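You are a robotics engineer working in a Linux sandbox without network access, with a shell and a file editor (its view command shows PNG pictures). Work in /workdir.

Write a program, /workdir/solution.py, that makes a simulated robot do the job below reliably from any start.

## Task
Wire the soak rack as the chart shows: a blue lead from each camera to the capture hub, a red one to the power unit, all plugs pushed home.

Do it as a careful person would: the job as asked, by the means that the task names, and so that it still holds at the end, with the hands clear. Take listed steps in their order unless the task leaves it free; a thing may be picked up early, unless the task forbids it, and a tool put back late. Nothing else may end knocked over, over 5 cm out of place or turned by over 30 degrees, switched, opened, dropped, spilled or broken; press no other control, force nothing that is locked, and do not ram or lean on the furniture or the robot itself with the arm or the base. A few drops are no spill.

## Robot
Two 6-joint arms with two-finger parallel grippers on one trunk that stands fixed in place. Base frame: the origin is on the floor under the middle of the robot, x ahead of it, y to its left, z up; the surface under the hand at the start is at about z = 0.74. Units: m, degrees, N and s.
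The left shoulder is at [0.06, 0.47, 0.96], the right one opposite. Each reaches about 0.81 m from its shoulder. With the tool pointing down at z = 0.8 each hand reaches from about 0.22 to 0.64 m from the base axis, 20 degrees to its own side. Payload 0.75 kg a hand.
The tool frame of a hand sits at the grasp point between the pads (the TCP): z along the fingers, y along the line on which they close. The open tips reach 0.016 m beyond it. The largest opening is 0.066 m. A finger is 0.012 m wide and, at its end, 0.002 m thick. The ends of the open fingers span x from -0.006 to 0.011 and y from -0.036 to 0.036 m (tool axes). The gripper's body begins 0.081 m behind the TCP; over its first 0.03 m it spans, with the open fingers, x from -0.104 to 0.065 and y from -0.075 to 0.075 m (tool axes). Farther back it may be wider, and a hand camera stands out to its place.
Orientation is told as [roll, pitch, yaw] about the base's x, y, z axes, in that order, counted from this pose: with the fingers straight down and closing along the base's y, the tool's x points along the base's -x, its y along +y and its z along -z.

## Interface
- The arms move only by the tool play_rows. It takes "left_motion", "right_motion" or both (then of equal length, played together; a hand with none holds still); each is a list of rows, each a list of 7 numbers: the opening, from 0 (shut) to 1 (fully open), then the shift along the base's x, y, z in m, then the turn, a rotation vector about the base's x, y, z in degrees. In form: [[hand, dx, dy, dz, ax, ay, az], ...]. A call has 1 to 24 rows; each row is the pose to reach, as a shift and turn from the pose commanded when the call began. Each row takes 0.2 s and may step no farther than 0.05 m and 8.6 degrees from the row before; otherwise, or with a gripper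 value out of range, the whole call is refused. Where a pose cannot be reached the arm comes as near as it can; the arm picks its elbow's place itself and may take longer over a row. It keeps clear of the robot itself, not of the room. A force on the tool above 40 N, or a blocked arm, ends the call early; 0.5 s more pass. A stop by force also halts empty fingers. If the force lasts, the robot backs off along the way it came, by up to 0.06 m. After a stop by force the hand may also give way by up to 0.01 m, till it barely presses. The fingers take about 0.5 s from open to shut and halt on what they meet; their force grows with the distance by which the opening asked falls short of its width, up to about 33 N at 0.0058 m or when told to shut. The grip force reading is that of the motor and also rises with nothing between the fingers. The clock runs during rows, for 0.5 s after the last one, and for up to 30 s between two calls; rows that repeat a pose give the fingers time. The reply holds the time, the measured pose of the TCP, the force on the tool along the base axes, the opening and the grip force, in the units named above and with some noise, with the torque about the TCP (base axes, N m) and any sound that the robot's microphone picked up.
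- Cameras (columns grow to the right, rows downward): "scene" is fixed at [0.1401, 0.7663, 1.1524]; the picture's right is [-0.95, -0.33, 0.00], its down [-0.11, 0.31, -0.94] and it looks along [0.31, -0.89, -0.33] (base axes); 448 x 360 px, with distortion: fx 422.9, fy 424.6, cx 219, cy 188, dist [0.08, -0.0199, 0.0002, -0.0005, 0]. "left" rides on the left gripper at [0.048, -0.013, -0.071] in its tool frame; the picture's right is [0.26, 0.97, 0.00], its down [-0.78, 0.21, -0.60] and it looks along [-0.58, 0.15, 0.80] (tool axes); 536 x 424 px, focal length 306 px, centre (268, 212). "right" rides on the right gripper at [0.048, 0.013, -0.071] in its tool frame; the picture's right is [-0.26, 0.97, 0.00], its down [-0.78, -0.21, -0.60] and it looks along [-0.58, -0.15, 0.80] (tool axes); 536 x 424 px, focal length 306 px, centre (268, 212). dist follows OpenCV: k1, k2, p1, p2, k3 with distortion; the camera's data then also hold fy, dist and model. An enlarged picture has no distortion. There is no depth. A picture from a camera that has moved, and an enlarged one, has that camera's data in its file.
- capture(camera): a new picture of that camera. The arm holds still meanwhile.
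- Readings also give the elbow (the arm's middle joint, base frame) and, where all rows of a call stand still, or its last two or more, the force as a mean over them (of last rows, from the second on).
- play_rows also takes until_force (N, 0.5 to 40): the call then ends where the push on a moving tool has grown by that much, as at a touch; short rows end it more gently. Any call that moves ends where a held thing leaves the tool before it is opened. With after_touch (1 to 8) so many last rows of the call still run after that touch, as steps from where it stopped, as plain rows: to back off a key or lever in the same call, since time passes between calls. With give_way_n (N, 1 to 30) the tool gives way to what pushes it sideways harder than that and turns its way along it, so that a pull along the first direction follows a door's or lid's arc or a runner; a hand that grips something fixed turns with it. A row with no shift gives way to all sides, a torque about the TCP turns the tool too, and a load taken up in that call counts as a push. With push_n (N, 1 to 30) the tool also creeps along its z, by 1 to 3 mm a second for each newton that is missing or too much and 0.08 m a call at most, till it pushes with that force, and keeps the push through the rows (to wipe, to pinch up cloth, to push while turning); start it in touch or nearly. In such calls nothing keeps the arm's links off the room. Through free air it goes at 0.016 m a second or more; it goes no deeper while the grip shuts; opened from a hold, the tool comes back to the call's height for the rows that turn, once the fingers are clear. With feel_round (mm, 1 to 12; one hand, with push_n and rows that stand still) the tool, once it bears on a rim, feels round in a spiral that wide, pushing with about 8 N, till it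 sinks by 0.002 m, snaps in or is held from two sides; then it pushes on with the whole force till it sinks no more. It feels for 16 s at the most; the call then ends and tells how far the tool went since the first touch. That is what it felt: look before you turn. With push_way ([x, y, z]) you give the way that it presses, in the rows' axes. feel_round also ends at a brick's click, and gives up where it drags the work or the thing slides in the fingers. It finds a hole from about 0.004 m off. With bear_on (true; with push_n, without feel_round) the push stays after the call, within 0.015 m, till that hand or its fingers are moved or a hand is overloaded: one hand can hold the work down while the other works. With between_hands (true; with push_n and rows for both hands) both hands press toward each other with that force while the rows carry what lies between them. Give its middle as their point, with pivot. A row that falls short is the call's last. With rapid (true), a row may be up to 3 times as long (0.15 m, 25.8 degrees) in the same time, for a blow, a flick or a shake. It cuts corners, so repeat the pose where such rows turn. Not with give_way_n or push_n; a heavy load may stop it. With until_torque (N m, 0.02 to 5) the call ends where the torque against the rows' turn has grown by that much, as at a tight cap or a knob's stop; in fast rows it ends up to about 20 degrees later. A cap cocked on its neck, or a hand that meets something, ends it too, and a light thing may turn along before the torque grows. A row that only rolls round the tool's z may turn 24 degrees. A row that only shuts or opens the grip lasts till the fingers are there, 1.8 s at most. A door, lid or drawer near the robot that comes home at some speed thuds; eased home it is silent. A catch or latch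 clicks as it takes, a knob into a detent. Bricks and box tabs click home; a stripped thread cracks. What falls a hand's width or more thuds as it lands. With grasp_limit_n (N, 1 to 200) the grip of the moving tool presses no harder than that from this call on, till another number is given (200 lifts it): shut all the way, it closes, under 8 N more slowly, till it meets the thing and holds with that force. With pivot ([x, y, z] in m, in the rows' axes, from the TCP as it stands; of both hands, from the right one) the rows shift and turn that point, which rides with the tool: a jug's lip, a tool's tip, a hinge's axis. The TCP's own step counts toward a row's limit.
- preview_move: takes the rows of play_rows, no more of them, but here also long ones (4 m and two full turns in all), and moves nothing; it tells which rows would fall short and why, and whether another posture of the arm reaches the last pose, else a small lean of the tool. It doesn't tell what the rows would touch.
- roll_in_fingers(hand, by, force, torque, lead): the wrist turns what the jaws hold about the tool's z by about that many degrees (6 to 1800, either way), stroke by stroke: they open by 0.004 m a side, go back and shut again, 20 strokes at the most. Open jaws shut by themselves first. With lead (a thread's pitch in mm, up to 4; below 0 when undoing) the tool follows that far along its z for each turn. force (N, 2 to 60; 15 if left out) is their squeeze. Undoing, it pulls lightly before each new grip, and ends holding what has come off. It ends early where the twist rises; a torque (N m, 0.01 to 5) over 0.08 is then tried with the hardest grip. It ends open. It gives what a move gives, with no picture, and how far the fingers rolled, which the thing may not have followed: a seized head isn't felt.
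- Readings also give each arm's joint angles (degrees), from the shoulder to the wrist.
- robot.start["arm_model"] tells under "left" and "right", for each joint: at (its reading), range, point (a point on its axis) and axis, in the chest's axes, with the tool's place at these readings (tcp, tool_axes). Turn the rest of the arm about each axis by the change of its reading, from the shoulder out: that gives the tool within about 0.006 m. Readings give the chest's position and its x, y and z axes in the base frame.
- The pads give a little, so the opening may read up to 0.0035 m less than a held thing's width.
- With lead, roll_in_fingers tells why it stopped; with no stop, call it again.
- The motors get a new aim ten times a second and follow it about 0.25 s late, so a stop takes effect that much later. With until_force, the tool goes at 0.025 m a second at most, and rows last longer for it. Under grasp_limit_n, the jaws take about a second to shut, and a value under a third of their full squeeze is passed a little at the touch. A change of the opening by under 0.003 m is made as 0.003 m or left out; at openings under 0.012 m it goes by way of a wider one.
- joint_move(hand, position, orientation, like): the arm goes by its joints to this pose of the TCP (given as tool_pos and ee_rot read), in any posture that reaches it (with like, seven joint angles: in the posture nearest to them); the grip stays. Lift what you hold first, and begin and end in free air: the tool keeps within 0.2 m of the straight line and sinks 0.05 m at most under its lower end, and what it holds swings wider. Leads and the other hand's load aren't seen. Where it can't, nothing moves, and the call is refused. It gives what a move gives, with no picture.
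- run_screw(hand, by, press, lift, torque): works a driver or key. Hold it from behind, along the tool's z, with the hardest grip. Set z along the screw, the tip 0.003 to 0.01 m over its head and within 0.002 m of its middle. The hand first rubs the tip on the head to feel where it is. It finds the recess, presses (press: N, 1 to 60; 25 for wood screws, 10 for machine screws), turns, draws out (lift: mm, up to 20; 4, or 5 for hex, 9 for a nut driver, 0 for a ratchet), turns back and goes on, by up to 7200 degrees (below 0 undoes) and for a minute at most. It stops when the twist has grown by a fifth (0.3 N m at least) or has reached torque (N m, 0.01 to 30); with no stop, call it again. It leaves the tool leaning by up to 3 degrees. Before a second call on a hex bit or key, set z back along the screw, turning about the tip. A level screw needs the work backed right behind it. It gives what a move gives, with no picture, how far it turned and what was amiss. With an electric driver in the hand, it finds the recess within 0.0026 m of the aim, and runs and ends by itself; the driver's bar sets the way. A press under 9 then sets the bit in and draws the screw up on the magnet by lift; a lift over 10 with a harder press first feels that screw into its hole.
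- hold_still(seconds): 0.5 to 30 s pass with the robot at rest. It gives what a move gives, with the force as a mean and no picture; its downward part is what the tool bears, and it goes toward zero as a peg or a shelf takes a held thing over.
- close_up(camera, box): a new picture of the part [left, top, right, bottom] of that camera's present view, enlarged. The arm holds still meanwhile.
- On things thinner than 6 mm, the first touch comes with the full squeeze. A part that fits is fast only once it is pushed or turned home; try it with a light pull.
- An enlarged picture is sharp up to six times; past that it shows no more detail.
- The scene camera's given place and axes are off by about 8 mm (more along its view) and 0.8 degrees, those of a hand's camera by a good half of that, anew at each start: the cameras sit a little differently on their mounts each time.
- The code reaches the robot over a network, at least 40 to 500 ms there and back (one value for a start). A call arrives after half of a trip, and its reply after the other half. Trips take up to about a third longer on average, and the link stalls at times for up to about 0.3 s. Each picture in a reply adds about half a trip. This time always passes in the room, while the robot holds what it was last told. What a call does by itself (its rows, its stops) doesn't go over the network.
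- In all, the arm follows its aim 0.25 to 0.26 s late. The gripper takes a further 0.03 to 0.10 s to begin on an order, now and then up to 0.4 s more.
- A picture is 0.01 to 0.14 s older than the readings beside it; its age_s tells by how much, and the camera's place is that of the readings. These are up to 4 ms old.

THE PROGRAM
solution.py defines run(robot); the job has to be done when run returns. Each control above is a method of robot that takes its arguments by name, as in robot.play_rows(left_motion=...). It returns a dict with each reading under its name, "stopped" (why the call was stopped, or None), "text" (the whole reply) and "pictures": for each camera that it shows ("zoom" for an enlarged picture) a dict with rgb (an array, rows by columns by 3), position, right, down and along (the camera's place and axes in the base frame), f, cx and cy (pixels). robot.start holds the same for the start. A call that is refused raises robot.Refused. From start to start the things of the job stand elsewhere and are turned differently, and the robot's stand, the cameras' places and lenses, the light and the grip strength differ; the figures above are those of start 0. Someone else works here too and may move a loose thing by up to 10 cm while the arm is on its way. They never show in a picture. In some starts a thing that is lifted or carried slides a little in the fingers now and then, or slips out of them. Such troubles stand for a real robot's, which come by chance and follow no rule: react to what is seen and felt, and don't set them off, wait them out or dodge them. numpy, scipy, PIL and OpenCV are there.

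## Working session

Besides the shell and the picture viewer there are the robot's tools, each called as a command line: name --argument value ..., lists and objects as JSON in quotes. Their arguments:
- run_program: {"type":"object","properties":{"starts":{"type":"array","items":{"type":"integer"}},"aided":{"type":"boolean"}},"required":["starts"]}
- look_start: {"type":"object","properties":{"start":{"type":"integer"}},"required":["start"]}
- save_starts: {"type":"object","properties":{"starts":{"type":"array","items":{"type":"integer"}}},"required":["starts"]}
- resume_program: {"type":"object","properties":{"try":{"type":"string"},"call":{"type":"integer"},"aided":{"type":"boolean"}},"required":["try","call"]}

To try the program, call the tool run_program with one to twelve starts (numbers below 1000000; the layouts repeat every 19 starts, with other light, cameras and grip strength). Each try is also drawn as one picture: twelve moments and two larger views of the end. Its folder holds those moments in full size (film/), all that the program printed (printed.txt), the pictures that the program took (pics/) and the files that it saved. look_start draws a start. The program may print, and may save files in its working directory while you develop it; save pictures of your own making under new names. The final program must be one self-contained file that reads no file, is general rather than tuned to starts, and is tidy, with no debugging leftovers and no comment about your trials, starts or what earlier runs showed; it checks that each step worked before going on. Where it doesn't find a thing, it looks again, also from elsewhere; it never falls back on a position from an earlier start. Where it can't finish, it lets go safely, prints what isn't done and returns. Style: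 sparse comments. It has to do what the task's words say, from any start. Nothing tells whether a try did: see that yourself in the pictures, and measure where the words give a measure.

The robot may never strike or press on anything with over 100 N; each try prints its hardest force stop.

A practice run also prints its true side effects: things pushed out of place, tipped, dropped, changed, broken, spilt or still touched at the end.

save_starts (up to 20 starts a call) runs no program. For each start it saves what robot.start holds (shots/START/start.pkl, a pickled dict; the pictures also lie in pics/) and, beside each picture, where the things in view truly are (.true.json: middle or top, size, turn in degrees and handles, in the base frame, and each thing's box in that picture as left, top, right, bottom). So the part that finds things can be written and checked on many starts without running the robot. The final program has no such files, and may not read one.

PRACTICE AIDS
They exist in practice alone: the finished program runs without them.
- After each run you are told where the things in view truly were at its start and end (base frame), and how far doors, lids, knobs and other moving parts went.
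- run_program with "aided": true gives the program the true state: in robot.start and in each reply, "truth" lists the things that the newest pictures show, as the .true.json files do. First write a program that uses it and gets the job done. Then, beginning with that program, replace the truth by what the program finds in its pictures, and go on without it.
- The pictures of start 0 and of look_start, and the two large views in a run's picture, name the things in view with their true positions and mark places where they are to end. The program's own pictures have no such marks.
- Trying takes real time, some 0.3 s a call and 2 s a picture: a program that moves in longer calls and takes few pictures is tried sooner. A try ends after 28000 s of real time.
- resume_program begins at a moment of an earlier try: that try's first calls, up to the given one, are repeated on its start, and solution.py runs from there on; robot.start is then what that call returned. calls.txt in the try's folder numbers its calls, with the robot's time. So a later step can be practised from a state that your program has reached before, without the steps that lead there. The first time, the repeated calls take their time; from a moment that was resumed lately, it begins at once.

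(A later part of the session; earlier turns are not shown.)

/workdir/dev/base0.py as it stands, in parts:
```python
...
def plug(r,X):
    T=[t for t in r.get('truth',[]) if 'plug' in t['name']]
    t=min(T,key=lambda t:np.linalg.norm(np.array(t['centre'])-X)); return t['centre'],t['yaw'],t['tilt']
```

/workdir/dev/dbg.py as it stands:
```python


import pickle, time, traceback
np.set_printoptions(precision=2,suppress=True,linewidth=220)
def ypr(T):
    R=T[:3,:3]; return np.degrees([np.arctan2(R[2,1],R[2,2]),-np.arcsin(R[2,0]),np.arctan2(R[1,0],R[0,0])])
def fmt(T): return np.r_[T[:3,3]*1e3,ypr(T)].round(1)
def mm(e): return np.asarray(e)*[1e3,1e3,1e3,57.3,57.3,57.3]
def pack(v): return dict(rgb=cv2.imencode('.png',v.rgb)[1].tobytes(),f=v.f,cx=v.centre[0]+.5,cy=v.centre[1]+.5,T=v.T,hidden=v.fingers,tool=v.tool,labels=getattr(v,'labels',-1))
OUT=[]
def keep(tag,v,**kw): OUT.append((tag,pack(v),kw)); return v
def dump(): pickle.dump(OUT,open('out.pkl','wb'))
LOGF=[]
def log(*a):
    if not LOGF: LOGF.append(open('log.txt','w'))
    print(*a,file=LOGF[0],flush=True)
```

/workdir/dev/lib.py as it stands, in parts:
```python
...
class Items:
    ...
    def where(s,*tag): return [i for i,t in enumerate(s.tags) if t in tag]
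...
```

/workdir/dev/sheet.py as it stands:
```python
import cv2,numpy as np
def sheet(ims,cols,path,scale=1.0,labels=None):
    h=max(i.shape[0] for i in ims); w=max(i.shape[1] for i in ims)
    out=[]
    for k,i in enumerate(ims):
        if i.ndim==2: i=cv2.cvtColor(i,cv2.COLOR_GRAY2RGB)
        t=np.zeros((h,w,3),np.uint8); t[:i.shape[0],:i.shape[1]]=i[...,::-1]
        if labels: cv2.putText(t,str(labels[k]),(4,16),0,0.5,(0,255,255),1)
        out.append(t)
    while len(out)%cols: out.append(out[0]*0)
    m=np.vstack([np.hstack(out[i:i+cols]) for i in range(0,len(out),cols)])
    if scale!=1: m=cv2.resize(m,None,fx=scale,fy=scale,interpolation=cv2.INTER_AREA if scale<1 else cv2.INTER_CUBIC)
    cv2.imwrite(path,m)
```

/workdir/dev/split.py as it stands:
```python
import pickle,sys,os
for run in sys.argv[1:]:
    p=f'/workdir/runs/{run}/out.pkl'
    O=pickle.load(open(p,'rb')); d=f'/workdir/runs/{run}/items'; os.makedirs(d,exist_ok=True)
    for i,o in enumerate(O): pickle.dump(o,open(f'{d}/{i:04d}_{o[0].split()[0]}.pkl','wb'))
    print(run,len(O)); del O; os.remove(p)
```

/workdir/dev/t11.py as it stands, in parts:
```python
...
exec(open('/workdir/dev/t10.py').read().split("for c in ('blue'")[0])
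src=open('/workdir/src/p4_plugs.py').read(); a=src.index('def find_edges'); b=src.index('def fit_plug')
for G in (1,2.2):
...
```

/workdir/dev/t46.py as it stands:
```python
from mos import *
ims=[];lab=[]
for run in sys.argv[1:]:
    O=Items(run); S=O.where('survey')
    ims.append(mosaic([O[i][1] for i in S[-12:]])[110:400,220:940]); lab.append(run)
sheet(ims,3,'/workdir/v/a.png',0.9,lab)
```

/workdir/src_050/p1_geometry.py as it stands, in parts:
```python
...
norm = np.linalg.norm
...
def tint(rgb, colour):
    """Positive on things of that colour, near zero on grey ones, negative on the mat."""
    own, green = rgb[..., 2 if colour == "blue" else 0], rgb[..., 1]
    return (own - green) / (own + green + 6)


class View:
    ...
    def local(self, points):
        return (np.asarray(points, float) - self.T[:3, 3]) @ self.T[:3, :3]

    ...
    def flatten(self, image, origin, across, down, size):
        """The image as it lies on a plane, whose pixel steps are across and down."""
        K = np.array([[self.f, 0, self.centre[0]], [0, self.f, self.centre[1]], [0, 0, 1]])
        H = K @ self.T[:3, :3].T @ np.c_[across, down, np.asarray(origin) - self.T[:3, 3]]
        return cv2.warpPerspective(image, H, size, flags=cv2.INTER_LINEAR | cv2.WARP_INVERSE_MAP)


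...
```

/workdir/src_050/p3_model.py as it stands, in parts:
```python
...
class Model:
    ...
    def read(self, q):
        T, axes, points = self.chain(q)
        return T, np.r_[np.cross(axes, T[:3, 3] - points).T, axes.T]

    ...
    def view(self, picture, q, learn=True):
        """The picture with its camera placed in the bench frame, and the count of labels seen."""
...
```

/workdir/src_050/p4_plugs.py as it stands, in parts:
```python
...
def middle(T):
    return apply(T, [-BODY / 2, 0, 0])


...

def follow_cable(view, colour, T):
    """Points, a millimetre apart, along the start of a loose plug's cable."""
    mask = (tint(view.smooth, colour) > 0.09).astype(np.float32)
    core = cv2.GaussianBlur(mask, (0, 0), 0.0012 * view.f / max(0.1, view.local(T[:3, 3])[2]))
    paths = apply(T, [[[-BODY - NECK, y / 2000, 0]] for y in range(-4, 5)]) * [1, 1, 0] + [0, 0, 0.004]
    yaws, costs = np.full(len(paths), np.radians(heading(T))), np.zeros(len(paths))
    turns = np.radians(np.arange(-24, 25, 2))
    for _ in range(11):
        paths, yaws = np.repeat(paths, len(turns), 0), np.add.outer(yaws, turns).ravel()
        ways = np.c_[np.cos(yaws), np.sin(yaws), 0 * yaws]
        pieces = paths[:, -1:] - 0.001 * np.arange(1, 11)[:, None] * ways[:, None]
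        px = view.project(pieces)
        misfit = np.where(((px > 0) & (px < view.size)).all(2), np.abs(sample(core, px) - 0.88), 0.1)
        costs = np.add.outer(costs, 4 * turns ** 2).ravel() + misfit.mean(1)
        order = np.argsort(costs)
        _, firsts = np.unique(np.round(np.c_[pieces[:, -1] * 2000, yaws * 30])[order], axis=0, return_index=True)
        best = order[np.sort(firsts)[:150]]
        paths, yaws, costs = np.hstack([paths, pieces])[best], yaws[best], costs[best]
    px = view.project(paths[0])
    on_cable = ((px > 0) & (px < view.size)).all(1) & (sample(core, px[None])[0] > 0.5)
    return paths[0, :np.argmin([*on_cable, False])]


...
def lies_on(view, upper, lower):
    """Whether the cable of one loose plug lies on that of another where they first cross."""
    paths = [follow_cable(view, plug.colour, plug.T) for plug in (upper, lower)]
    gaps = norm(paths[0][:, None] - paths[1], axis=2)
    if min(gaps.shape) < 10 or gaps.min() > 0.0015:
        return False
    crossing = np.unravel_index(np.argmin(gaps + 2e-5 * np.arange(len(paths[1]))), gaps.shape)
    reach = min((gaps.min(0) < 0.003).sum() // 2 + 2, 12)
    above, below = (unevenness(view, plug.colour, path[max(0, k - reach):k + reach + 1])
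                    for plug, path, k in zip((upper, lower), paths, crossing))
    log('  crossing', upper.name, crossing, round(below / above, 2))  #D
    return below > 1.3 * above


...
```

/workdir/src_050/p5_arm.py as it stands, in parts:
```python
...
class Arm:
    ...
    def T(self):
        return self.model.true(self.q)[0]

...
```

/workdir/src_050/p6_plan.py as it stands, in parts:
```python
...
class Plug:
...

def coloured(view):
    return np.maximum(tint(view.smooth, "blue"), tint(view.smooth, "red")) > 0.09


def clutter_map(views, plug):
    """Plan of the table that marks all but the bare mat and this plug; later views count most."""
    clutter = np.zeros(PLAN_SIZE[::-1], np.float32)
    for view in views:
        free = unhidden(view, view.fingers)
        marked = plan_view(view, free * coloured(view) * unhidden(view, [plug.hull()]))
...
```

```bash
cd /workdir/dev; cat > t74.py <<'E'
from lib import *
ims=[];labs=[]
for run in sys.argv[1:]:
    it=Items(run)
    for j in it.where('wide2'):
        i=max(k for k in it.where('behind') if k<j); kw=it[i][2]; T=kw['plugs'][kw['me']][1]
        for k in (i-1,j):
            v=it[k][1]; o=np.array([-0.12,T[1,3]+0.11,0.004])
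            ims.append(np.clip(v.flatten(v.rgb,o,[0,-1/1400,0],[-1/1400,0,0],(308,300))*1.2,0,255).astype(np.uint8)); labs.append(f'{run[-3:]}:{k}')
sheet(ims,6,'/workdir/v/b.png',1,labs)
E
export OMP_NUM_THREADS=1; python3 split.py $(cd ../runs; ls -d 050_*) >/dev/null; python3 t74.py $(cd ../runs; ls -d 050_*); cat endmos.py; cat mos.py
```

```text
"""End mosaics of clean-build runs: recalibrates offline from the saved pictures."""
from mos import *
import json,os,re
from multiprocessing import Pool
def picture(f):
    d=json.load(open(f[:-4]+'.json')); d['rgb']=cv2.imread(f)[...,::-1].copy(); return d
def one(run):
    n=run.split('start')[1]
    start=pickle.load(open(f'/workdir/shots/{n}/start.pkl','rb')); views=[]
    for side,sign in (('left',1),('right',-1)):
        F=sorted(glob.glob(f'/workdir/runs/{run}/pics/*_{side}.png'),key=lambda f:int(os.path.basename(f).split('_')[0]))[1:]
        m=Model(start,side); rest=np.radians(start[f'{side}_joint angles'])[JOINTS]
        def qq(p): return m.solve(camera_pose(p)@inverse(m.mount),m.solve(camera_pose(p)@inverse(m.mount),rest,m.read)[0],m.read)[0]
        k=next(k for k,f in enumerate(F) if m.find_bench(picture(f),qq(picture(f))))
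        for f in F[k:k+12]+F[-12:]:
            p=picture(f); v=m.view(p,qq(p))
            if f in F[-6:]:
                v.tool=v.T@inverse(m.lens()); fi=FINGER+[0,0.033,0]
                v.fingers=[apply(v.tool,fi*[1,s,1]) for s in (1,-1)]; views.append((side,v))
    a=mosaic([v for s,v in views if s=='right'])[110:400,460:940]
    b=mosaic([v for s,v in views if s=='left'])[110:400,220:700]
    return a,b
if __name__=='__main__':
    runs=sys.argv[1:]
    with Pool(4) as P: R=P.map(one,runs)
    sheet([r[0] for r in R],3,'/workdir/v/a.png',1.3,runs)
    sheet([r[1] for r in R],3,'/workdir/v/b.png',1.3,runs)
from lib import *
def mosaic(views,z=0.004):
    acc=np.zeros((*PLAN_SIZE[::-1],3),np.float32); best=np.zeros(PLAN_SIZE[::-1],np.float32)
    for v in views:
        fr=cv2.erode(unhidden(v,v.fingers),np.ones((7,7))); fr[:2]=fr[-2:]=0; fr[:,:2]=fr[:,-2:]=0
        X,Y=np.mgrid[:PLAN_SIZE[1],:PLAN_SIZE[0]]*-0.001+PLAN_CORNER[:,None,None]
        d=np.sqrt((X-v.T[0,3])**2+(Y-v.T[1,3])**2+v.T[2,3]**2)
        w=(plan_view(v,fr,z)>0.99)*(v.T[2,3]/d)**3
        im=plan_view(v,v.rgb,z).astype(np.float32); m=w>best; acc[m]=im[m]; best=np.maximum(best,w)
    return (255*(acc/255)**0.8).astype(np.uint8)
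if __name__=='__main__':
    ims=[];lab=[]
    for run in sys.argv[1:]:
        O=Items(run); S=O.where('survey')
        for sel in (S[:8],S[-8:]):
            ims.append(mosaic([O[i][1] for i in sel])[:360,100:1060]); lab.append(run)
    sheet(ims,2,'/workdir/v/a.png',1,lab)
```

View /workdir/v/b.png

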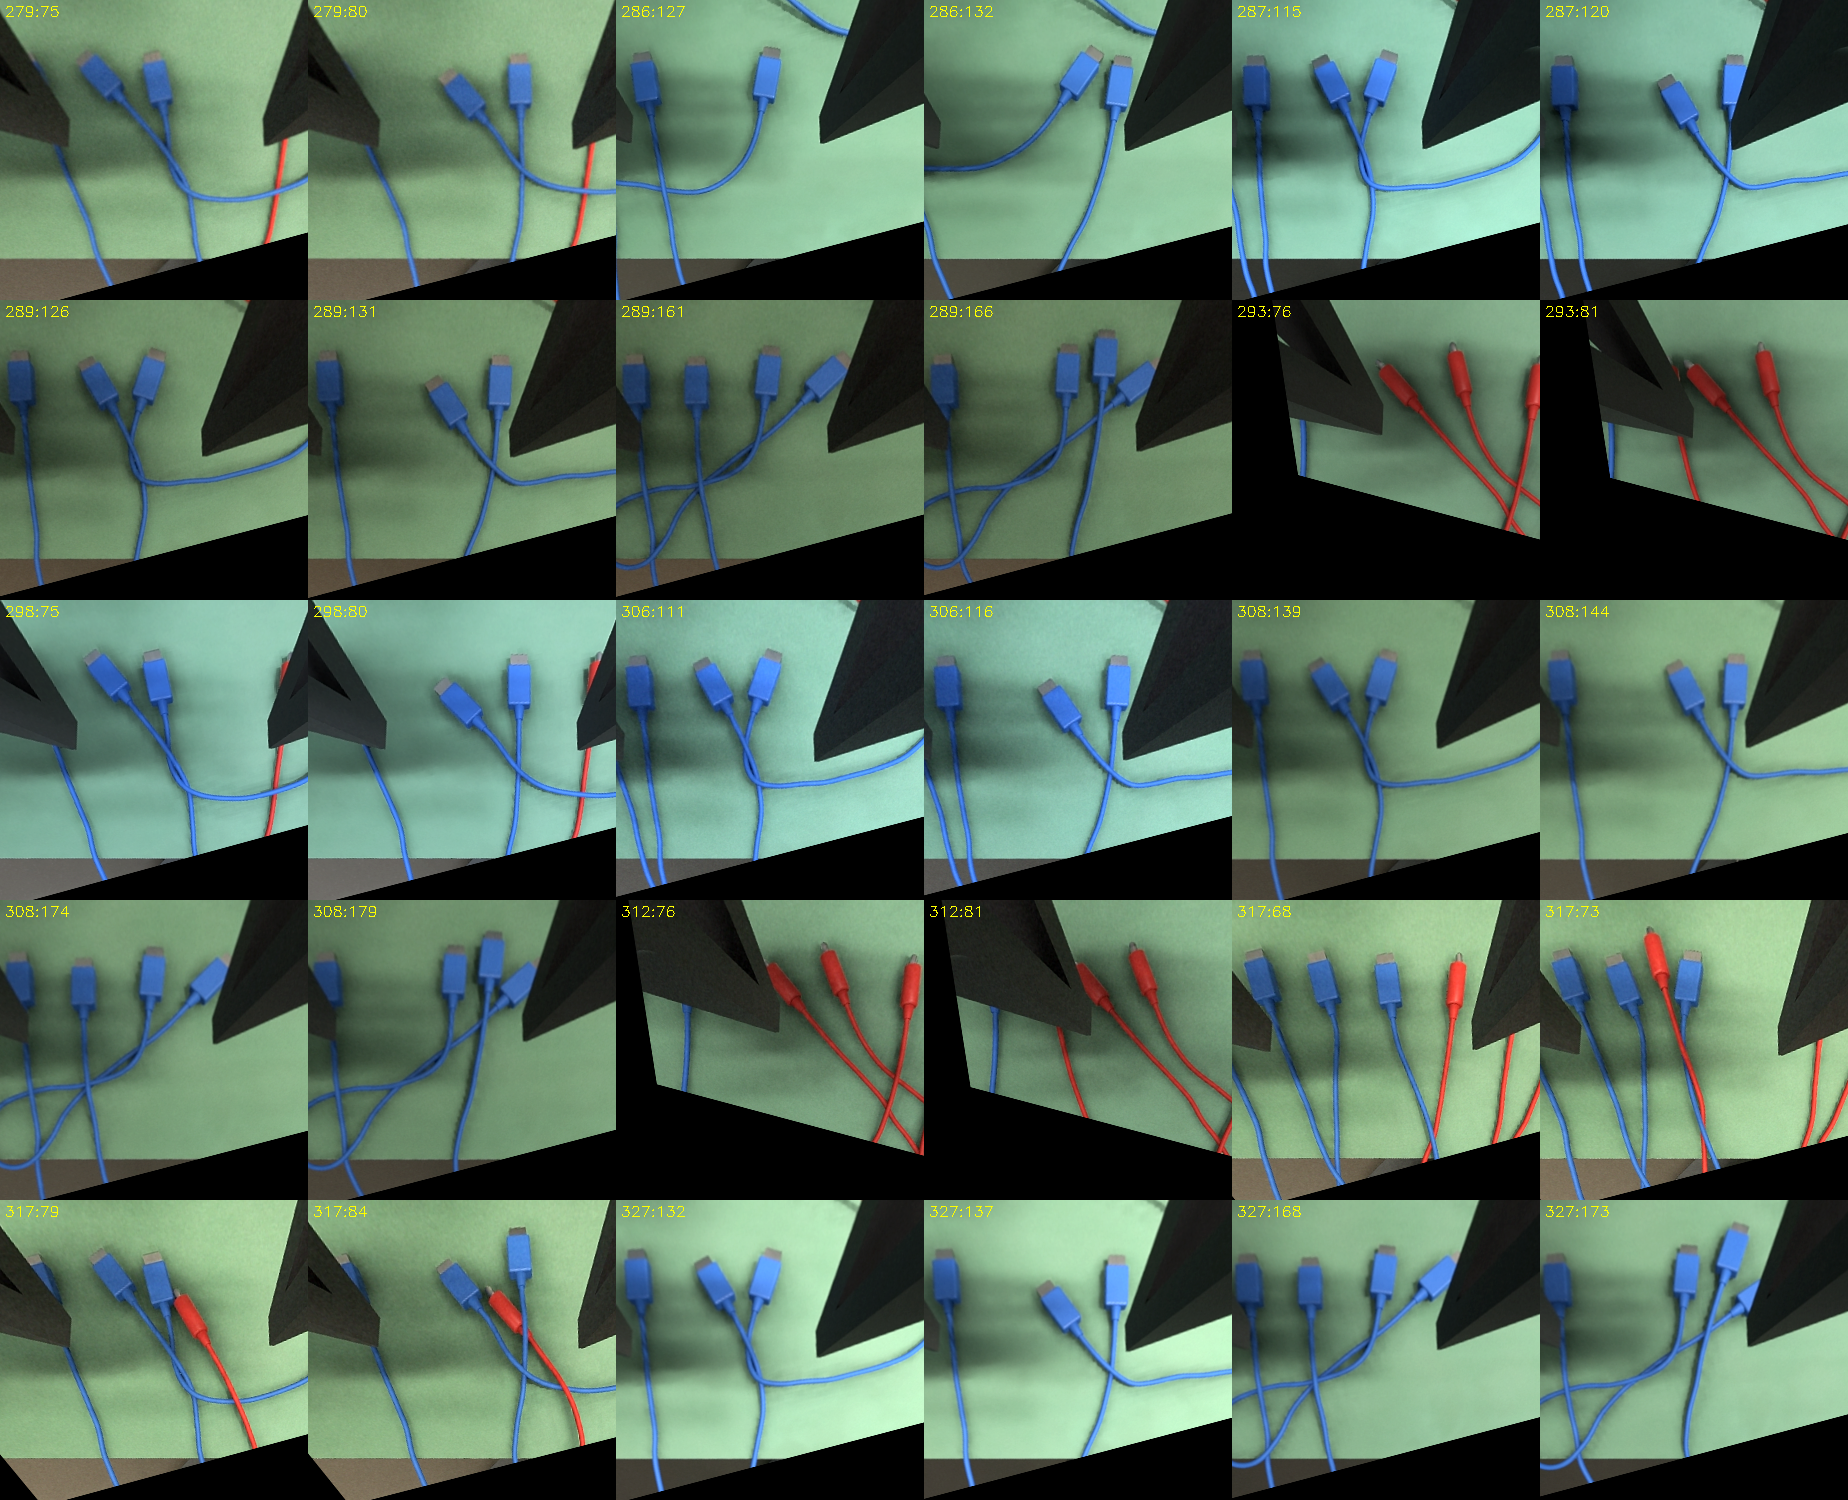

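```bash
cd /workdir/runs; for r in 047_*; do n=${r#047_start}; echo "--- $r layout $((n%19))"; grep "FAILED\|  moved" $r/log.txt | head -14| cut -c1-150; done | grep -v "^$" | awk '/layout/{p=($4!=13)} p'; cd ../dev; OMP_NUM_THREADS=1 python3 t46.py $(cd ../runs; ls -d 050_*)
```

```text
--- 047_start249 layout 2
  moved blue plug for camera C [-172.7   97.4    4.2    3.1    0.7   26.5] [-79.8 241.9   4.9   1.3   0.8 105.1] 0.76
  moved red plug for power unit port 2 [ -80.8 -389.3    5.8   -0.     0.4  -19. ] [-123.2 -397.7    5.7   -0.     0.2  -78.6] 1.0
--- 047_start251 layout 4
  moved red plug [-170. -373.    6.    0.   -0.    0.] [-157.6 -342.7    5.7    0.     0.4   36.2] 1.0
  moved blue plug for camera C [-171.5  114.3    4.1    2.8    0.7   28.6] [-53.5 241.7   4.9   0.7  -0.  107.4] 0.82
  FAILED Failed('it is no longer where it was') 
  FAILED Failed('the fingers came down on something') 
  FAILED Failed('the fingers came down on something') 
  moved blue plug for camera A [-167.6  309.3    4.1    1.2    1.1    7. ] [-164.8  270.5    4.8    0.2    0.5  103.3] 0.6
  moved blue plug for hub port 3 [-168.7  352.9    4.6   -0.2    1.1    9.9] [-146.   256.1    5.1    0.3   -0.  -104. ] 0.78
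  FAILED Failed('the fingers closed to 0 mm') 
  moved blue plug for hub port 3 [-146.   256.1    5.1    0.3   -0.  -104. ] [-191.1  203.6    5.     0.    -0.    50.2] 0.8
  FAILED Failed('it is no longer where it was') 
  moved blue plug for hub port 3 [-171.  -75.    5.    0.   -0.    0.] [-190.   -48.8    5.     0.    -0.   -19.3] 0.69
  FAILED Failed('the left arm stopped in row 1 (left hand): the force on the tool passed its limit at 40 N (the readings are from after the stop); the
  moved blue plug for hub port 3 [-186.  -75.    5.    0.   -0.    0.] [-213.3  -49.7    5.4   -3.1   -0.2  -36.8] 0.88
--- 047_start255 layout 8
  moved red plug for camera D [-167.4 -320.2    5.7    0.     0.3   -8.8] [-189.  -327.9    5.9   -0.1    0.1  -48.6] 0.53
  moved red plug for camera D [-189.  -327.9    5.9   -0.1    0.1  -48.6] [-167.5 -320.3    5.4   -0.     0.5   -7.6] 0.91
  FAILED Failed('the right arm stopped in row 7 (right hand): the held thing left the tool; the commanded pose is now the measured one') 
  moved red plug for power unit port 4 [-118.7 -264.6    6.     0.    -0.    -0.6] [-149.4 -242.3    5.3   -0.2    0.7    4.6] 1.0
  moved red plug for camera C [-168.3 -208.2    5.3   -0.3    0.1  -12.6] [-156.8 -195.1    5.3   -0.2    0.3   -3.6] 1.0
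  moved red plug for camera D [-167.3 -319.9    5.6    0.1    0.3   -7.1] [-140.4 -255.9    6.    -0.1    0.   -83.4] 0.76
  FAILED Failed('the fingers closed to 2 mm') 
  moved red plug for camera C [-21.  -51.9   6.    0.   -0.    0. ] [-106.   -62.3    6.     0.     0.    63.4] 0.87
  moved red plug for power unit port 2 [-166.8 -357.8    5.8   -0.    -0.2  -38. ] [-165.1 -342.4    5.8   -0.    -0.5  -79.3] 0.99
  moved red plug for camera D [-117.4 -315.2    5.5    0.2    1.   -34.3] [-112.3 -272.6    5.9   -0.2   -0.6  -56. ] 1.0
  moved red plug for camera C [-21.  -51.8   6.    0.   -0.    0. ] [ -52.  -102.3    5.7   -0.     0.6   34.8] 1.0
--- 047_start257 layout 10
  moved blue plug [-61.1 162.3   5.    0.3  -0.1 165.1] [-64.  170.6   4.6  -0.1   0.8 -11.7] 1.0
  moved red plug [-170. -353.    6.    0.   -0.    0.] [-156.7 -330.3    5.7   -0.     0.3   34.2] 1.0
  moved blue plug [-162.5   72.2    4.6   -0.5    0.5    6.2] [-196.5   66.5    4.8    0.6    0.3   13.2] 1.0
  moved red plug for camera C [-165.6 -212.4    5.3    0.7    0.2  -21.1] [-159.7 -184.4    5.5    0.4   -0.1   49.3] 1.0
  moved red plug for power unit port 2 [-156.4 -330.4    5.3    0.1    0.3   34.5] [-145.5 -353.8    5.5   -0.1   -0.1  -65.3] 1.0
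--- 047_start258 layout 11
  moved red plug [-170.  -17.    6.    0.   -0.    0.] [-154.7  -29.     5.5   -0.4    0.5  -11.2] 1.0
  moved red plug [-170. -383.    6.    0.   -0.    0.] [-157.4 -361.6    5.7   -0.     0.3   36.9] 1.0
  moved blue plug for camera B [-157.3  217.7    4.6   -0.1    0.7   22.6] [-108.   135.7    4.7    0.2    0.3   -0.3] 0.8
  FAILED Failed('it sits badly in the fingers') 
  moved red plug for power unit port 2 [-157.4 -361.6    5.2    0.3   -0.2   37.2] [-146.  -383.7    5.4   -0.1   -0.2  -68.8] 1.0
--- 047_start268 layout 2
  moved blue plug for camera C [-166.9   98.9    4.3    2.8    0.4   28.4] [-100.4  241.4    5.1    0.1   -0.1  122.7] 0.81
  moved red plug for power unit port 2 [ -80.6 -390.4    5.3   -0.1    1.   -19.3] [-122.2 -398.7    5.9   -0.1   -0.1  -78.1] 1.0
  FAILED Failed('it could not be made out in the fingers') 
  moved blue plug for camera B [-166.9  196.5    4.7   -0.2    0.3   23.1] [-155.3  175.4    4.3    2.8   -0.2  -39.9] 0.99
--- 047_start270 layout 4
  moved red plug for camera B [-168.4 -105.6    5.     0.6    0.2    5.2] [-149.8  -94.9    5.7   -0.     0.2   74.6] 1.0
  moved red plug for camera A [-168.1   -5.7    5.7   -0.1    0.    32.8] [-170.3  -29.5    5.6    0.2    0.5   83.6] 0.81
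  moved red plug for camera A [-170.3  -29.5    5.6    0.2    0.5   83.6] [-192.1  -51.9    5.8    0.1   -0.5   87.3] 0.99
  moved blue plug for camera C [-172.   118.2    4.3    2.6    0.6   31.7] [-76.5 234.2   5.3   4.1   1.4  99.6] 0.79
  moved red plug for camera C [-166.4 -217.9    5.2    0.2    0.1    2.1] [-191.4 -168.9    5.4    0.5    0.9   55.1] 1.0
  moved blue plug for camera A [-170.6  308.8    4.6    0.     1.    -0.2] [-163.9  274.7    4.7    0.3    0.9   98.2] 0.63
  moved blue plug for hub port 3 [-166.4  353.6    4.7   -0.1    0.5    3. ] [-138.   285.7    4.8   -0.4    0.7   75. ] 0.8
  moved red plug for power unit port 2 [-170.7 -368.4    5.4   -0.1   -0.3    7.3] [-152.1 -359.5    5.8   -0.2   -0.4  -84.2] 1.0
  FAILED Failed('it is no longer where it was') 
  FAILED Failed('it is no longer where it was') 
  FAILED Failed('the left arm stopped in row 4 (left hand): the force on the tool passed its limit at 45 N (the readings are from after the stop); the
  FAILED Failed('it is no longer where it was') 
  moved blue plug for hub port 3 [-137.9  286.1    4.5   -1.7    0.3   72.9] [-188.9  277.1    4.6   -2.1   -0.1   16.4] 0.94
  moved blue plug for camera A [-184.8  311.     4.7    1.    -0.    30.2] [-265.7  -14.4    5.     0.    -0.  -172.2] 0.78
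--- 047_start274 layout 8
  moved red plug for camera D [-167.9 -318.1    5.2   -0.1    0.2   -2.3] [-163.2 -342.3    5.1   -0.3    0.4  -71.3] 1.0
  moved red plug for power unit port 2 [-170.6 -369.     5.7   -0.2    0.7  -52. ] [-138.3 -248.5    5.9   -0.1    0.1  -74.9] 0.9
--- 047_start276 layout 10
  moved red plug [-170. -353.    6.    0.   -0.    0.] [-157.4 -328.4    5.7    0.3    0.3   35.7] 1.0
  moved red plug for camera C [-166.8 -214.     5.9    0.     0.5  -18.8] [-162.4 -185.8    5.4   -0.6    0.1   47.1] 1.0
  moved red plug for power unit port 2 [-157.2 -328.2    5.3   -0.2    0.    35.9] [-144.3 -351.1    5.5    0.1    0.   -64.9] 1.0
--- 047_start277 layout 11
  moved red plug [-170.  -17.    6.    0.   -0.    0.] [-153.2  -28.     5.4   -0.1    0.8   -9.3] 1.0
  moved red plug for power unit port 1 [-173.8  -73.7    5.3   -0.2    1.1  -39.4] [-140.9  -56.     5.9    0.    -0.2  -84.6] 1.0
  moved red plug for camera A [-168.9  -41.3    5.6    0.2   -0.8 -111. ] [-155.8  -47.3    5.2   -0.2   -0.  -113.9] 1.0
  moved blue plug for camera B [-159.7  219.4    4.7    0.     0.5   23.2] [-114.5  142.4    4.8    2.6    0.1   -1. ] 0.79
  moved red plug for power unit port 2 [-161.5 -370.8    5.2    0.2   -0.1   29.4] [-154.7 -393.6    5.4    0.2   -0.1  -73. ] 1.0
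```

View /workdir/v/a.png

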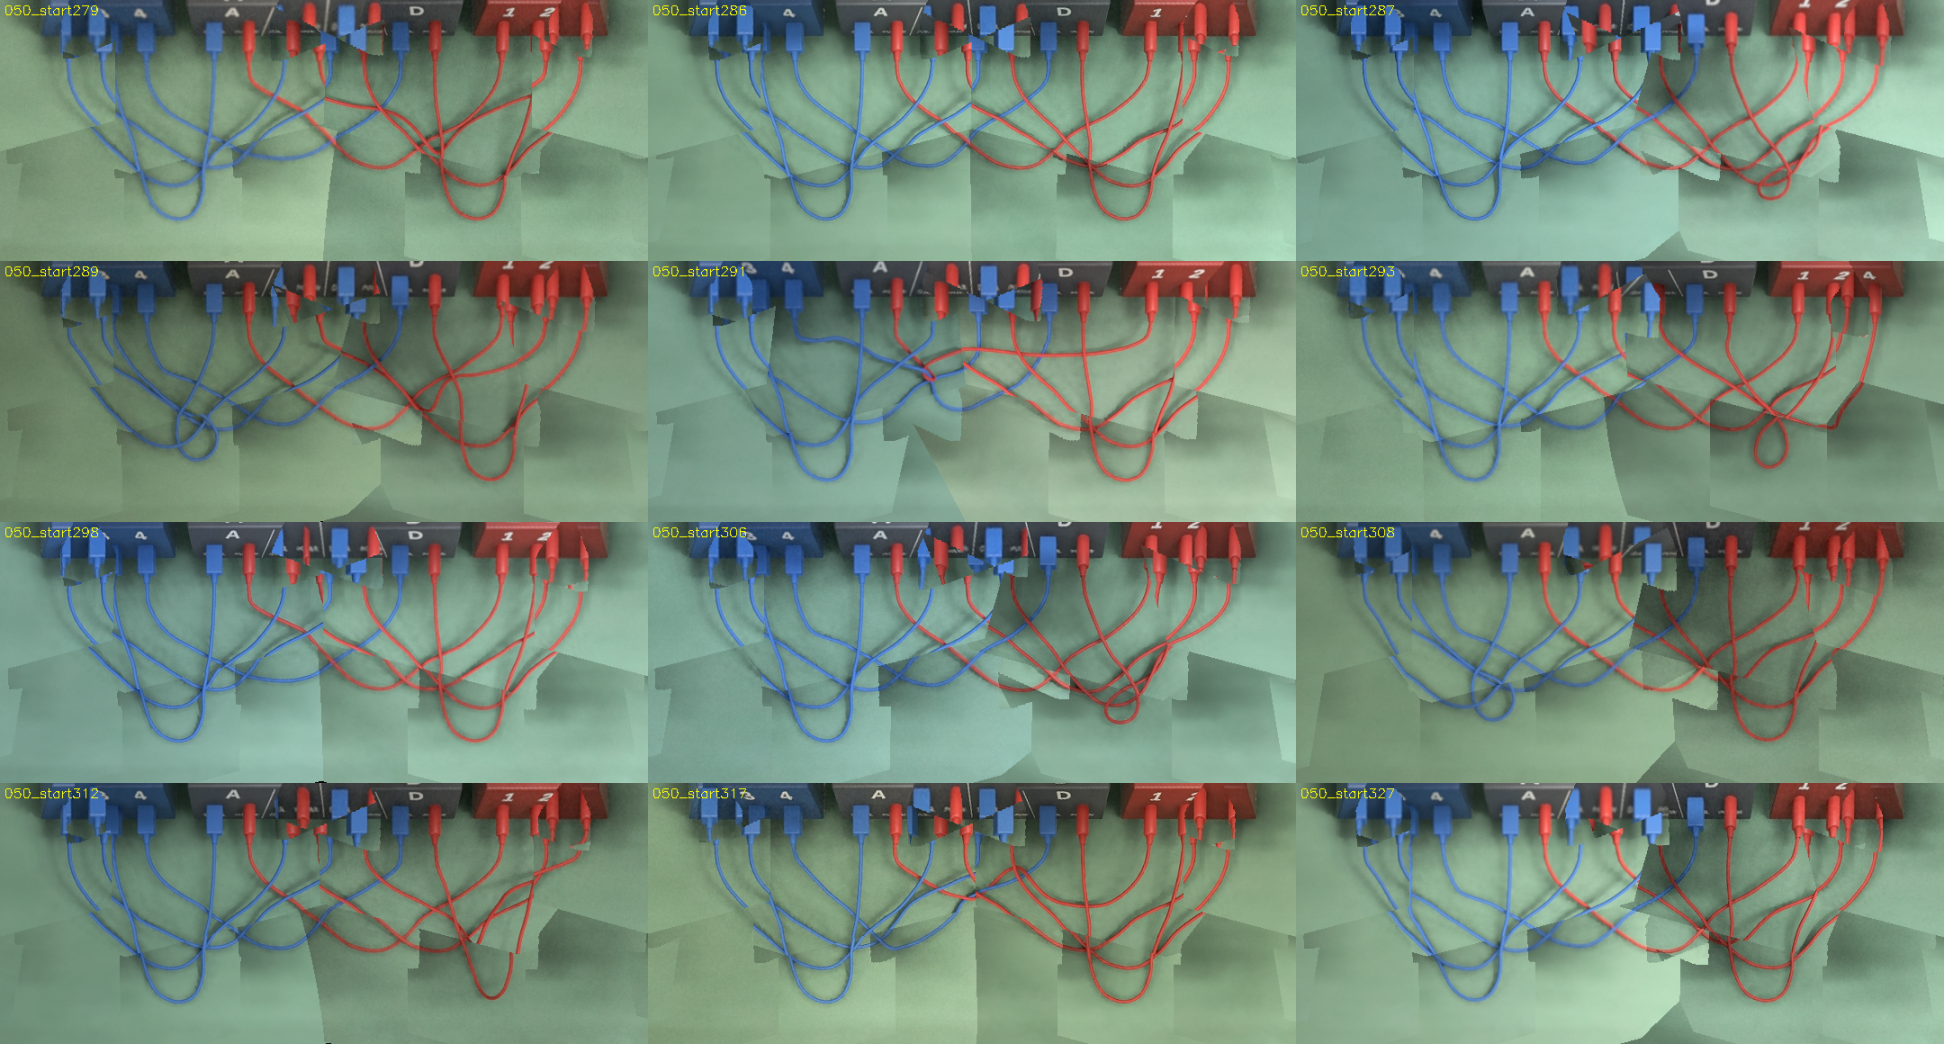

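```bash
cd /workdir/dev; grep -n "^==\|moved\|crossing" ../runs/050_start291/log.txt | sed -n 14,40p | cut -c1-140; cat > t75.py <<'E'
from lib import *
ims=[];labs=[]
for run in sys.argv[1:]:
    it=Items(run)
    for i in it.where('behind'):
        kw=it[i][2]; T=kw['plugs'][kw['me']][1]
        v=it[i-1][1]; o=np.array([-0.12,T[1,3]+0.11,0.004])
        ims.append(np.clip(v.flatten(v.rgb,o,[0,-1/1400,0],[-1/1400,0,0],(308,300))*1.2,0,255).astype(np.uint8)); labs.append(f'{run[-3:]}:{i} {T[1,3]*1e3:.0f}')
sheet(ims,6,'/workdir/v/b.png',1,labs)
E
python3 t75.py 050_start291 050_start293
```

```text
95:== tidy blue plug [-107.2  130.3    4.4    1.6    0.6   11.1] [-170.  127.    5.    0.   -0.    0.] t 533.2 pic 51
119:== blue plug for hub port 4 [-162.8   85.     4.9    0.4    0.4   15.2] t 614.3 pic 68
141:== blue plug for camera D [-165.6   34.1    4.1   -3.    -0.2  -14.4] t 678.6 pic 75
165:== blue plug for hub port 2 [-167.3  171.4    4.8   -0.4   -0.     0.9] t 745.0 pic 82
188:== blue plug for camera C [-169.5  127.9    4.5    0.3    0.2    0.5] t 808.3 pic 89
191:  moved blue plug for camera C [-169.5  127.9    4.5    0.3    0.2    0.5] [-112.4  151.1    4.6    0.1    1.2   76.3] 0.91
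192:  moved red plug for camera A [-158.7  -30.9    5.3   -0.5    0.7  -32. ] [-154.9  -51.5    5.9    0.1   -0.5  -90.1] 1.0
216:== red plug for camera A [-154.9  -51.5    5.9    0.1   -0.5  -90.1] t 947.9 pic 111
239:== red plug for power unit port 1 [-179.2  -69.1    5.     0.1    0.6  -94.2] t 1016.1 pic 118
263:== blue plug for hub port 1 [-160.4  248.4    4.8    0.2   -0.1  -30. ] t 1084.3 pic 125
286:== blue plug for camera B [-170.5  207.6    4.    -3.5    0.5  -39.9] t 1142.7 pic 130
295:== blue plug for camera B [-186.   75.    5.    0.   -0.    0.] t 1205.5 pic 133
304:== blue plug for camera B [-186.   45.    5.    0.   -0.    0.] t 1260.4 pic 136
326:== red plug for power unit port 3 [-169.3 -143.9    5.5    0.2    0.5   -5.7] t 1322.5 pic 141
349:== red plug for camera B [-169.6  -97.3    5.4    0.6    0.1   -2.7] t 1380.0 pic 148
372:== red plug for power unit port 4 [-168.1 -252.8    5.8    0.2    0.8  -27.5] t 1440.3 pic 153
395:== red plug for camera C [-167.4 -202.1    5.3    0.6    0.1  -17.7] t 1492.1 pic 158
418:== blue plug for camera A [-14.7 344.9   4.8  -0.1   0.5  14.1] t 1554.4 pic 163
441:== blue plug for hub port 3 [-26.7 391.8   4.4   1.1  -0.1  15.7] t 1615.3 pic 168
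464:== red plug for camera D [ -31.  -337.8    5.2   -0.1    1.2   -0.5] t 1670.6 pic 173
487:== red plug for power unit port 2 [ -31.9 -385.     5.1    0.6    0.2    0.1] t 1730.8 pic 178
```

View /workdir/v/b.png

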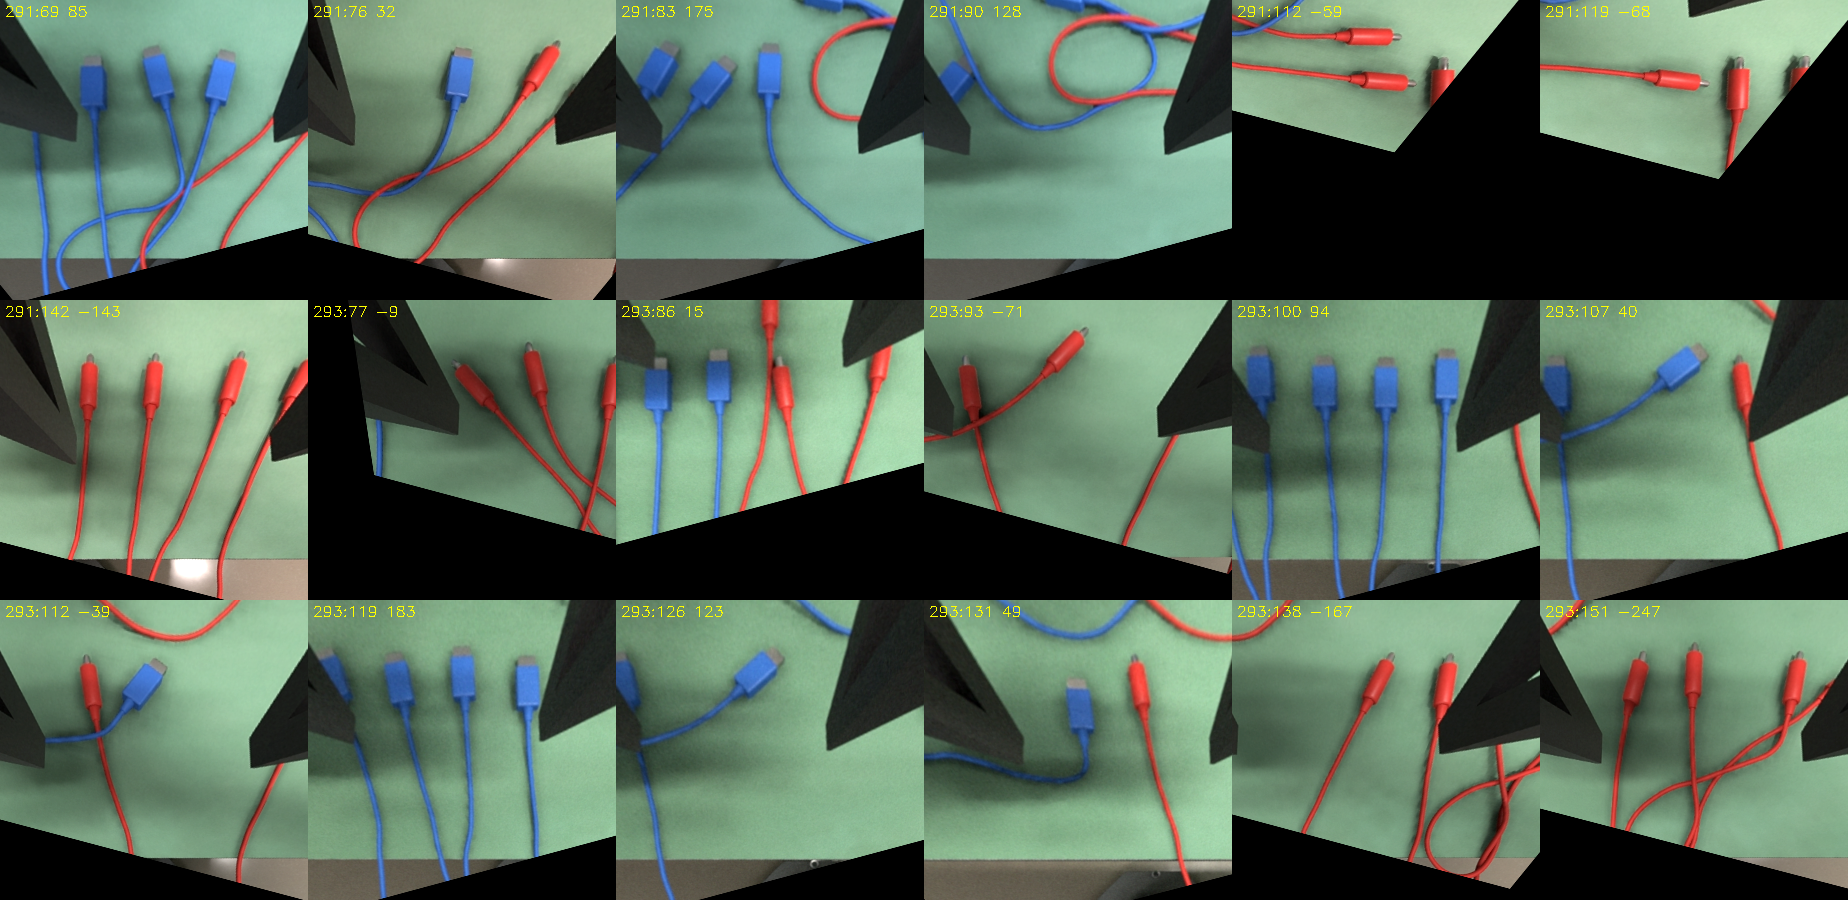

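```bash
cd /workdir; python3 - <<'E'
def sub(f,a,b):
    s=open(f).read(); assert s.count(a)==1,(f,a,s.count(a)); open(f,'w').write(s.replace(a,b))
sub('src/p4_plugs.py','''def follow_cable(view, colour, T):
    """Points, a millimetre apart, along the start of a loose plug's cable."""
    mask = (tint(view.smooth, colour) > 0.09).astype(np.float32)
    core = cv2.GaussianBlur(mask, (0, 0), 0.0012 * view.f / max(0.1, view.local(T[:3, 3])[2]))
''','''def coloured(view):
    return np.maximum(tint(view.smooth, "blue"), tint(view.smooth, "red")) > 0.09


def follow_cable(view, T):
    """Points, a millimetre apart, along the start of a loose plug's cable."""
    scale = view.f / max(0.1, view.local(T[:3, 3])[2])
    core = cv2.GaussianBlur(coloured(view).astype(np.float32), (0, 0), 0.0012 * scale)
''')
sub('src/p4_plugs.py','follow_cable(view, plug.colour, plug.T)','follow_cable(view, plug.T)')
sub('src/p6_plan.py','''def coloured(view):
    return np.maximum(tint(view.smooth, "blue"), tint(view.smooth, "red")) > 0.09


''','')
E
cd dev; cat > t76.py <<'E'
from lib import *
from multiprocessing import Pool
def one(run):
  global log
  out=[]; it=Items(run)
  for i in it.where('behind'):
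    t,v,kw=it[i]; P=[Plug(*p) for p in kw['plugs']]; me=P[kw['me']]
    for k,o in enumerate(P):
        if k//2!=kw['me']//2 and not o.in_socket and norm(middle(o.T)-middle(me.T))<0.1:
            L=[]; log=lambda *a:L.append(a)
            r=lies_on(v,o,me)
            if L:
                cr=L[0][2]; a,b=follow_cable(v,o.T),follow_cable(v,me.T)
                og=b[cr[1]]+[0.045,0.035,0]
                flat=np.clip(v.flatten(v.rgb,og,[0,-1/3500,0],[-1/3500,0,0],(245,260))*1.25,0,255).astype(np.uint8)
                for Q,cc in ((a,(255,255,255)),(b,(255,255,0))):
                    for p in Q[::3]:
                        q=(og-p)*3500
                        if 0<=q[1]<243 and 0<=q[0]<258: flat[int(q[0]):int(q[0])+2,int(q[1]):int(q[1])+2]=cc
                out.append((flat,f'{run[-3:]}:{i} {cr[0]},{cr[1]} {L[0][3]} {"Y" if r else ""}'))
  return out
with Pool(4) as P: R=sum(P.map(one,sys.argv[1:]),[])
print(len(R)); sheet([r[0] for r in R],8,'/workdir/v/b.png',1,[r[1] for r in R])
E
OMP_NUM_THREADS=1 python3 t76.py $(cd ../runs; ls -d 050_*)
```

```text
0Traceback (most recent call last):
  File "/workdir/dev/t76.py", line 23, in <module>
    print(len(R)); sheet([r[0] for r in R],8,'/workdir/v/b.png',1,[r[1] for r in R])
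                   ~~~~~^^^^^^^^^^^^^^^^^^^^^^^^^^^^^^^^^^^^^^^^^^^^^^^^^^^^^^^^^^^^
  File "/workdir/dev/sheet.py", line 3, in sheet
    h=max(i.shape[0] for i in ims); w=max(i.shape[1] for i in ims)
ValueError: max() iterable argument is empty
```

View /workdir/v/b.png

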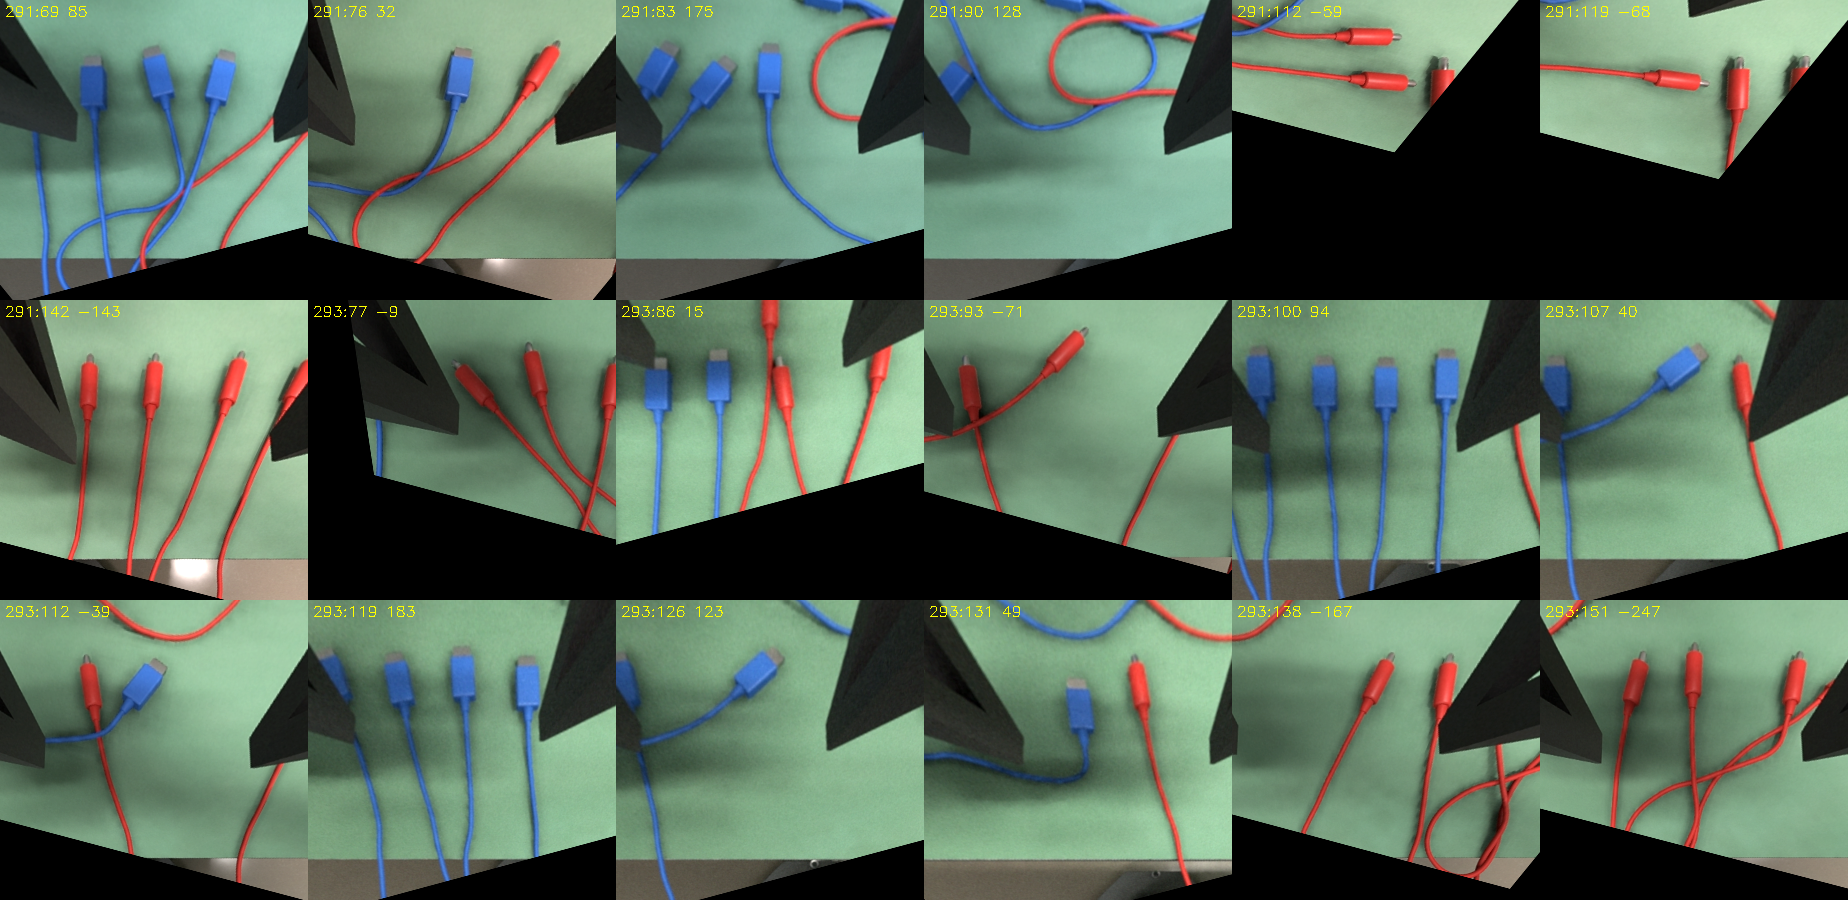

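```bash
cd /workdir/dev; rm -f log.txt; sed -i 's/L=\[\]; log=lambda \*a:L.append(a)/L=[]; lies_on.__globals__["log"]=lambda *a:L.append(a)/; /global log/d' t76.py; OMP_NUM_THREADS=1 python3 t76.py $(cd ../runs; ls -d 050_*)
```

```text
25
```

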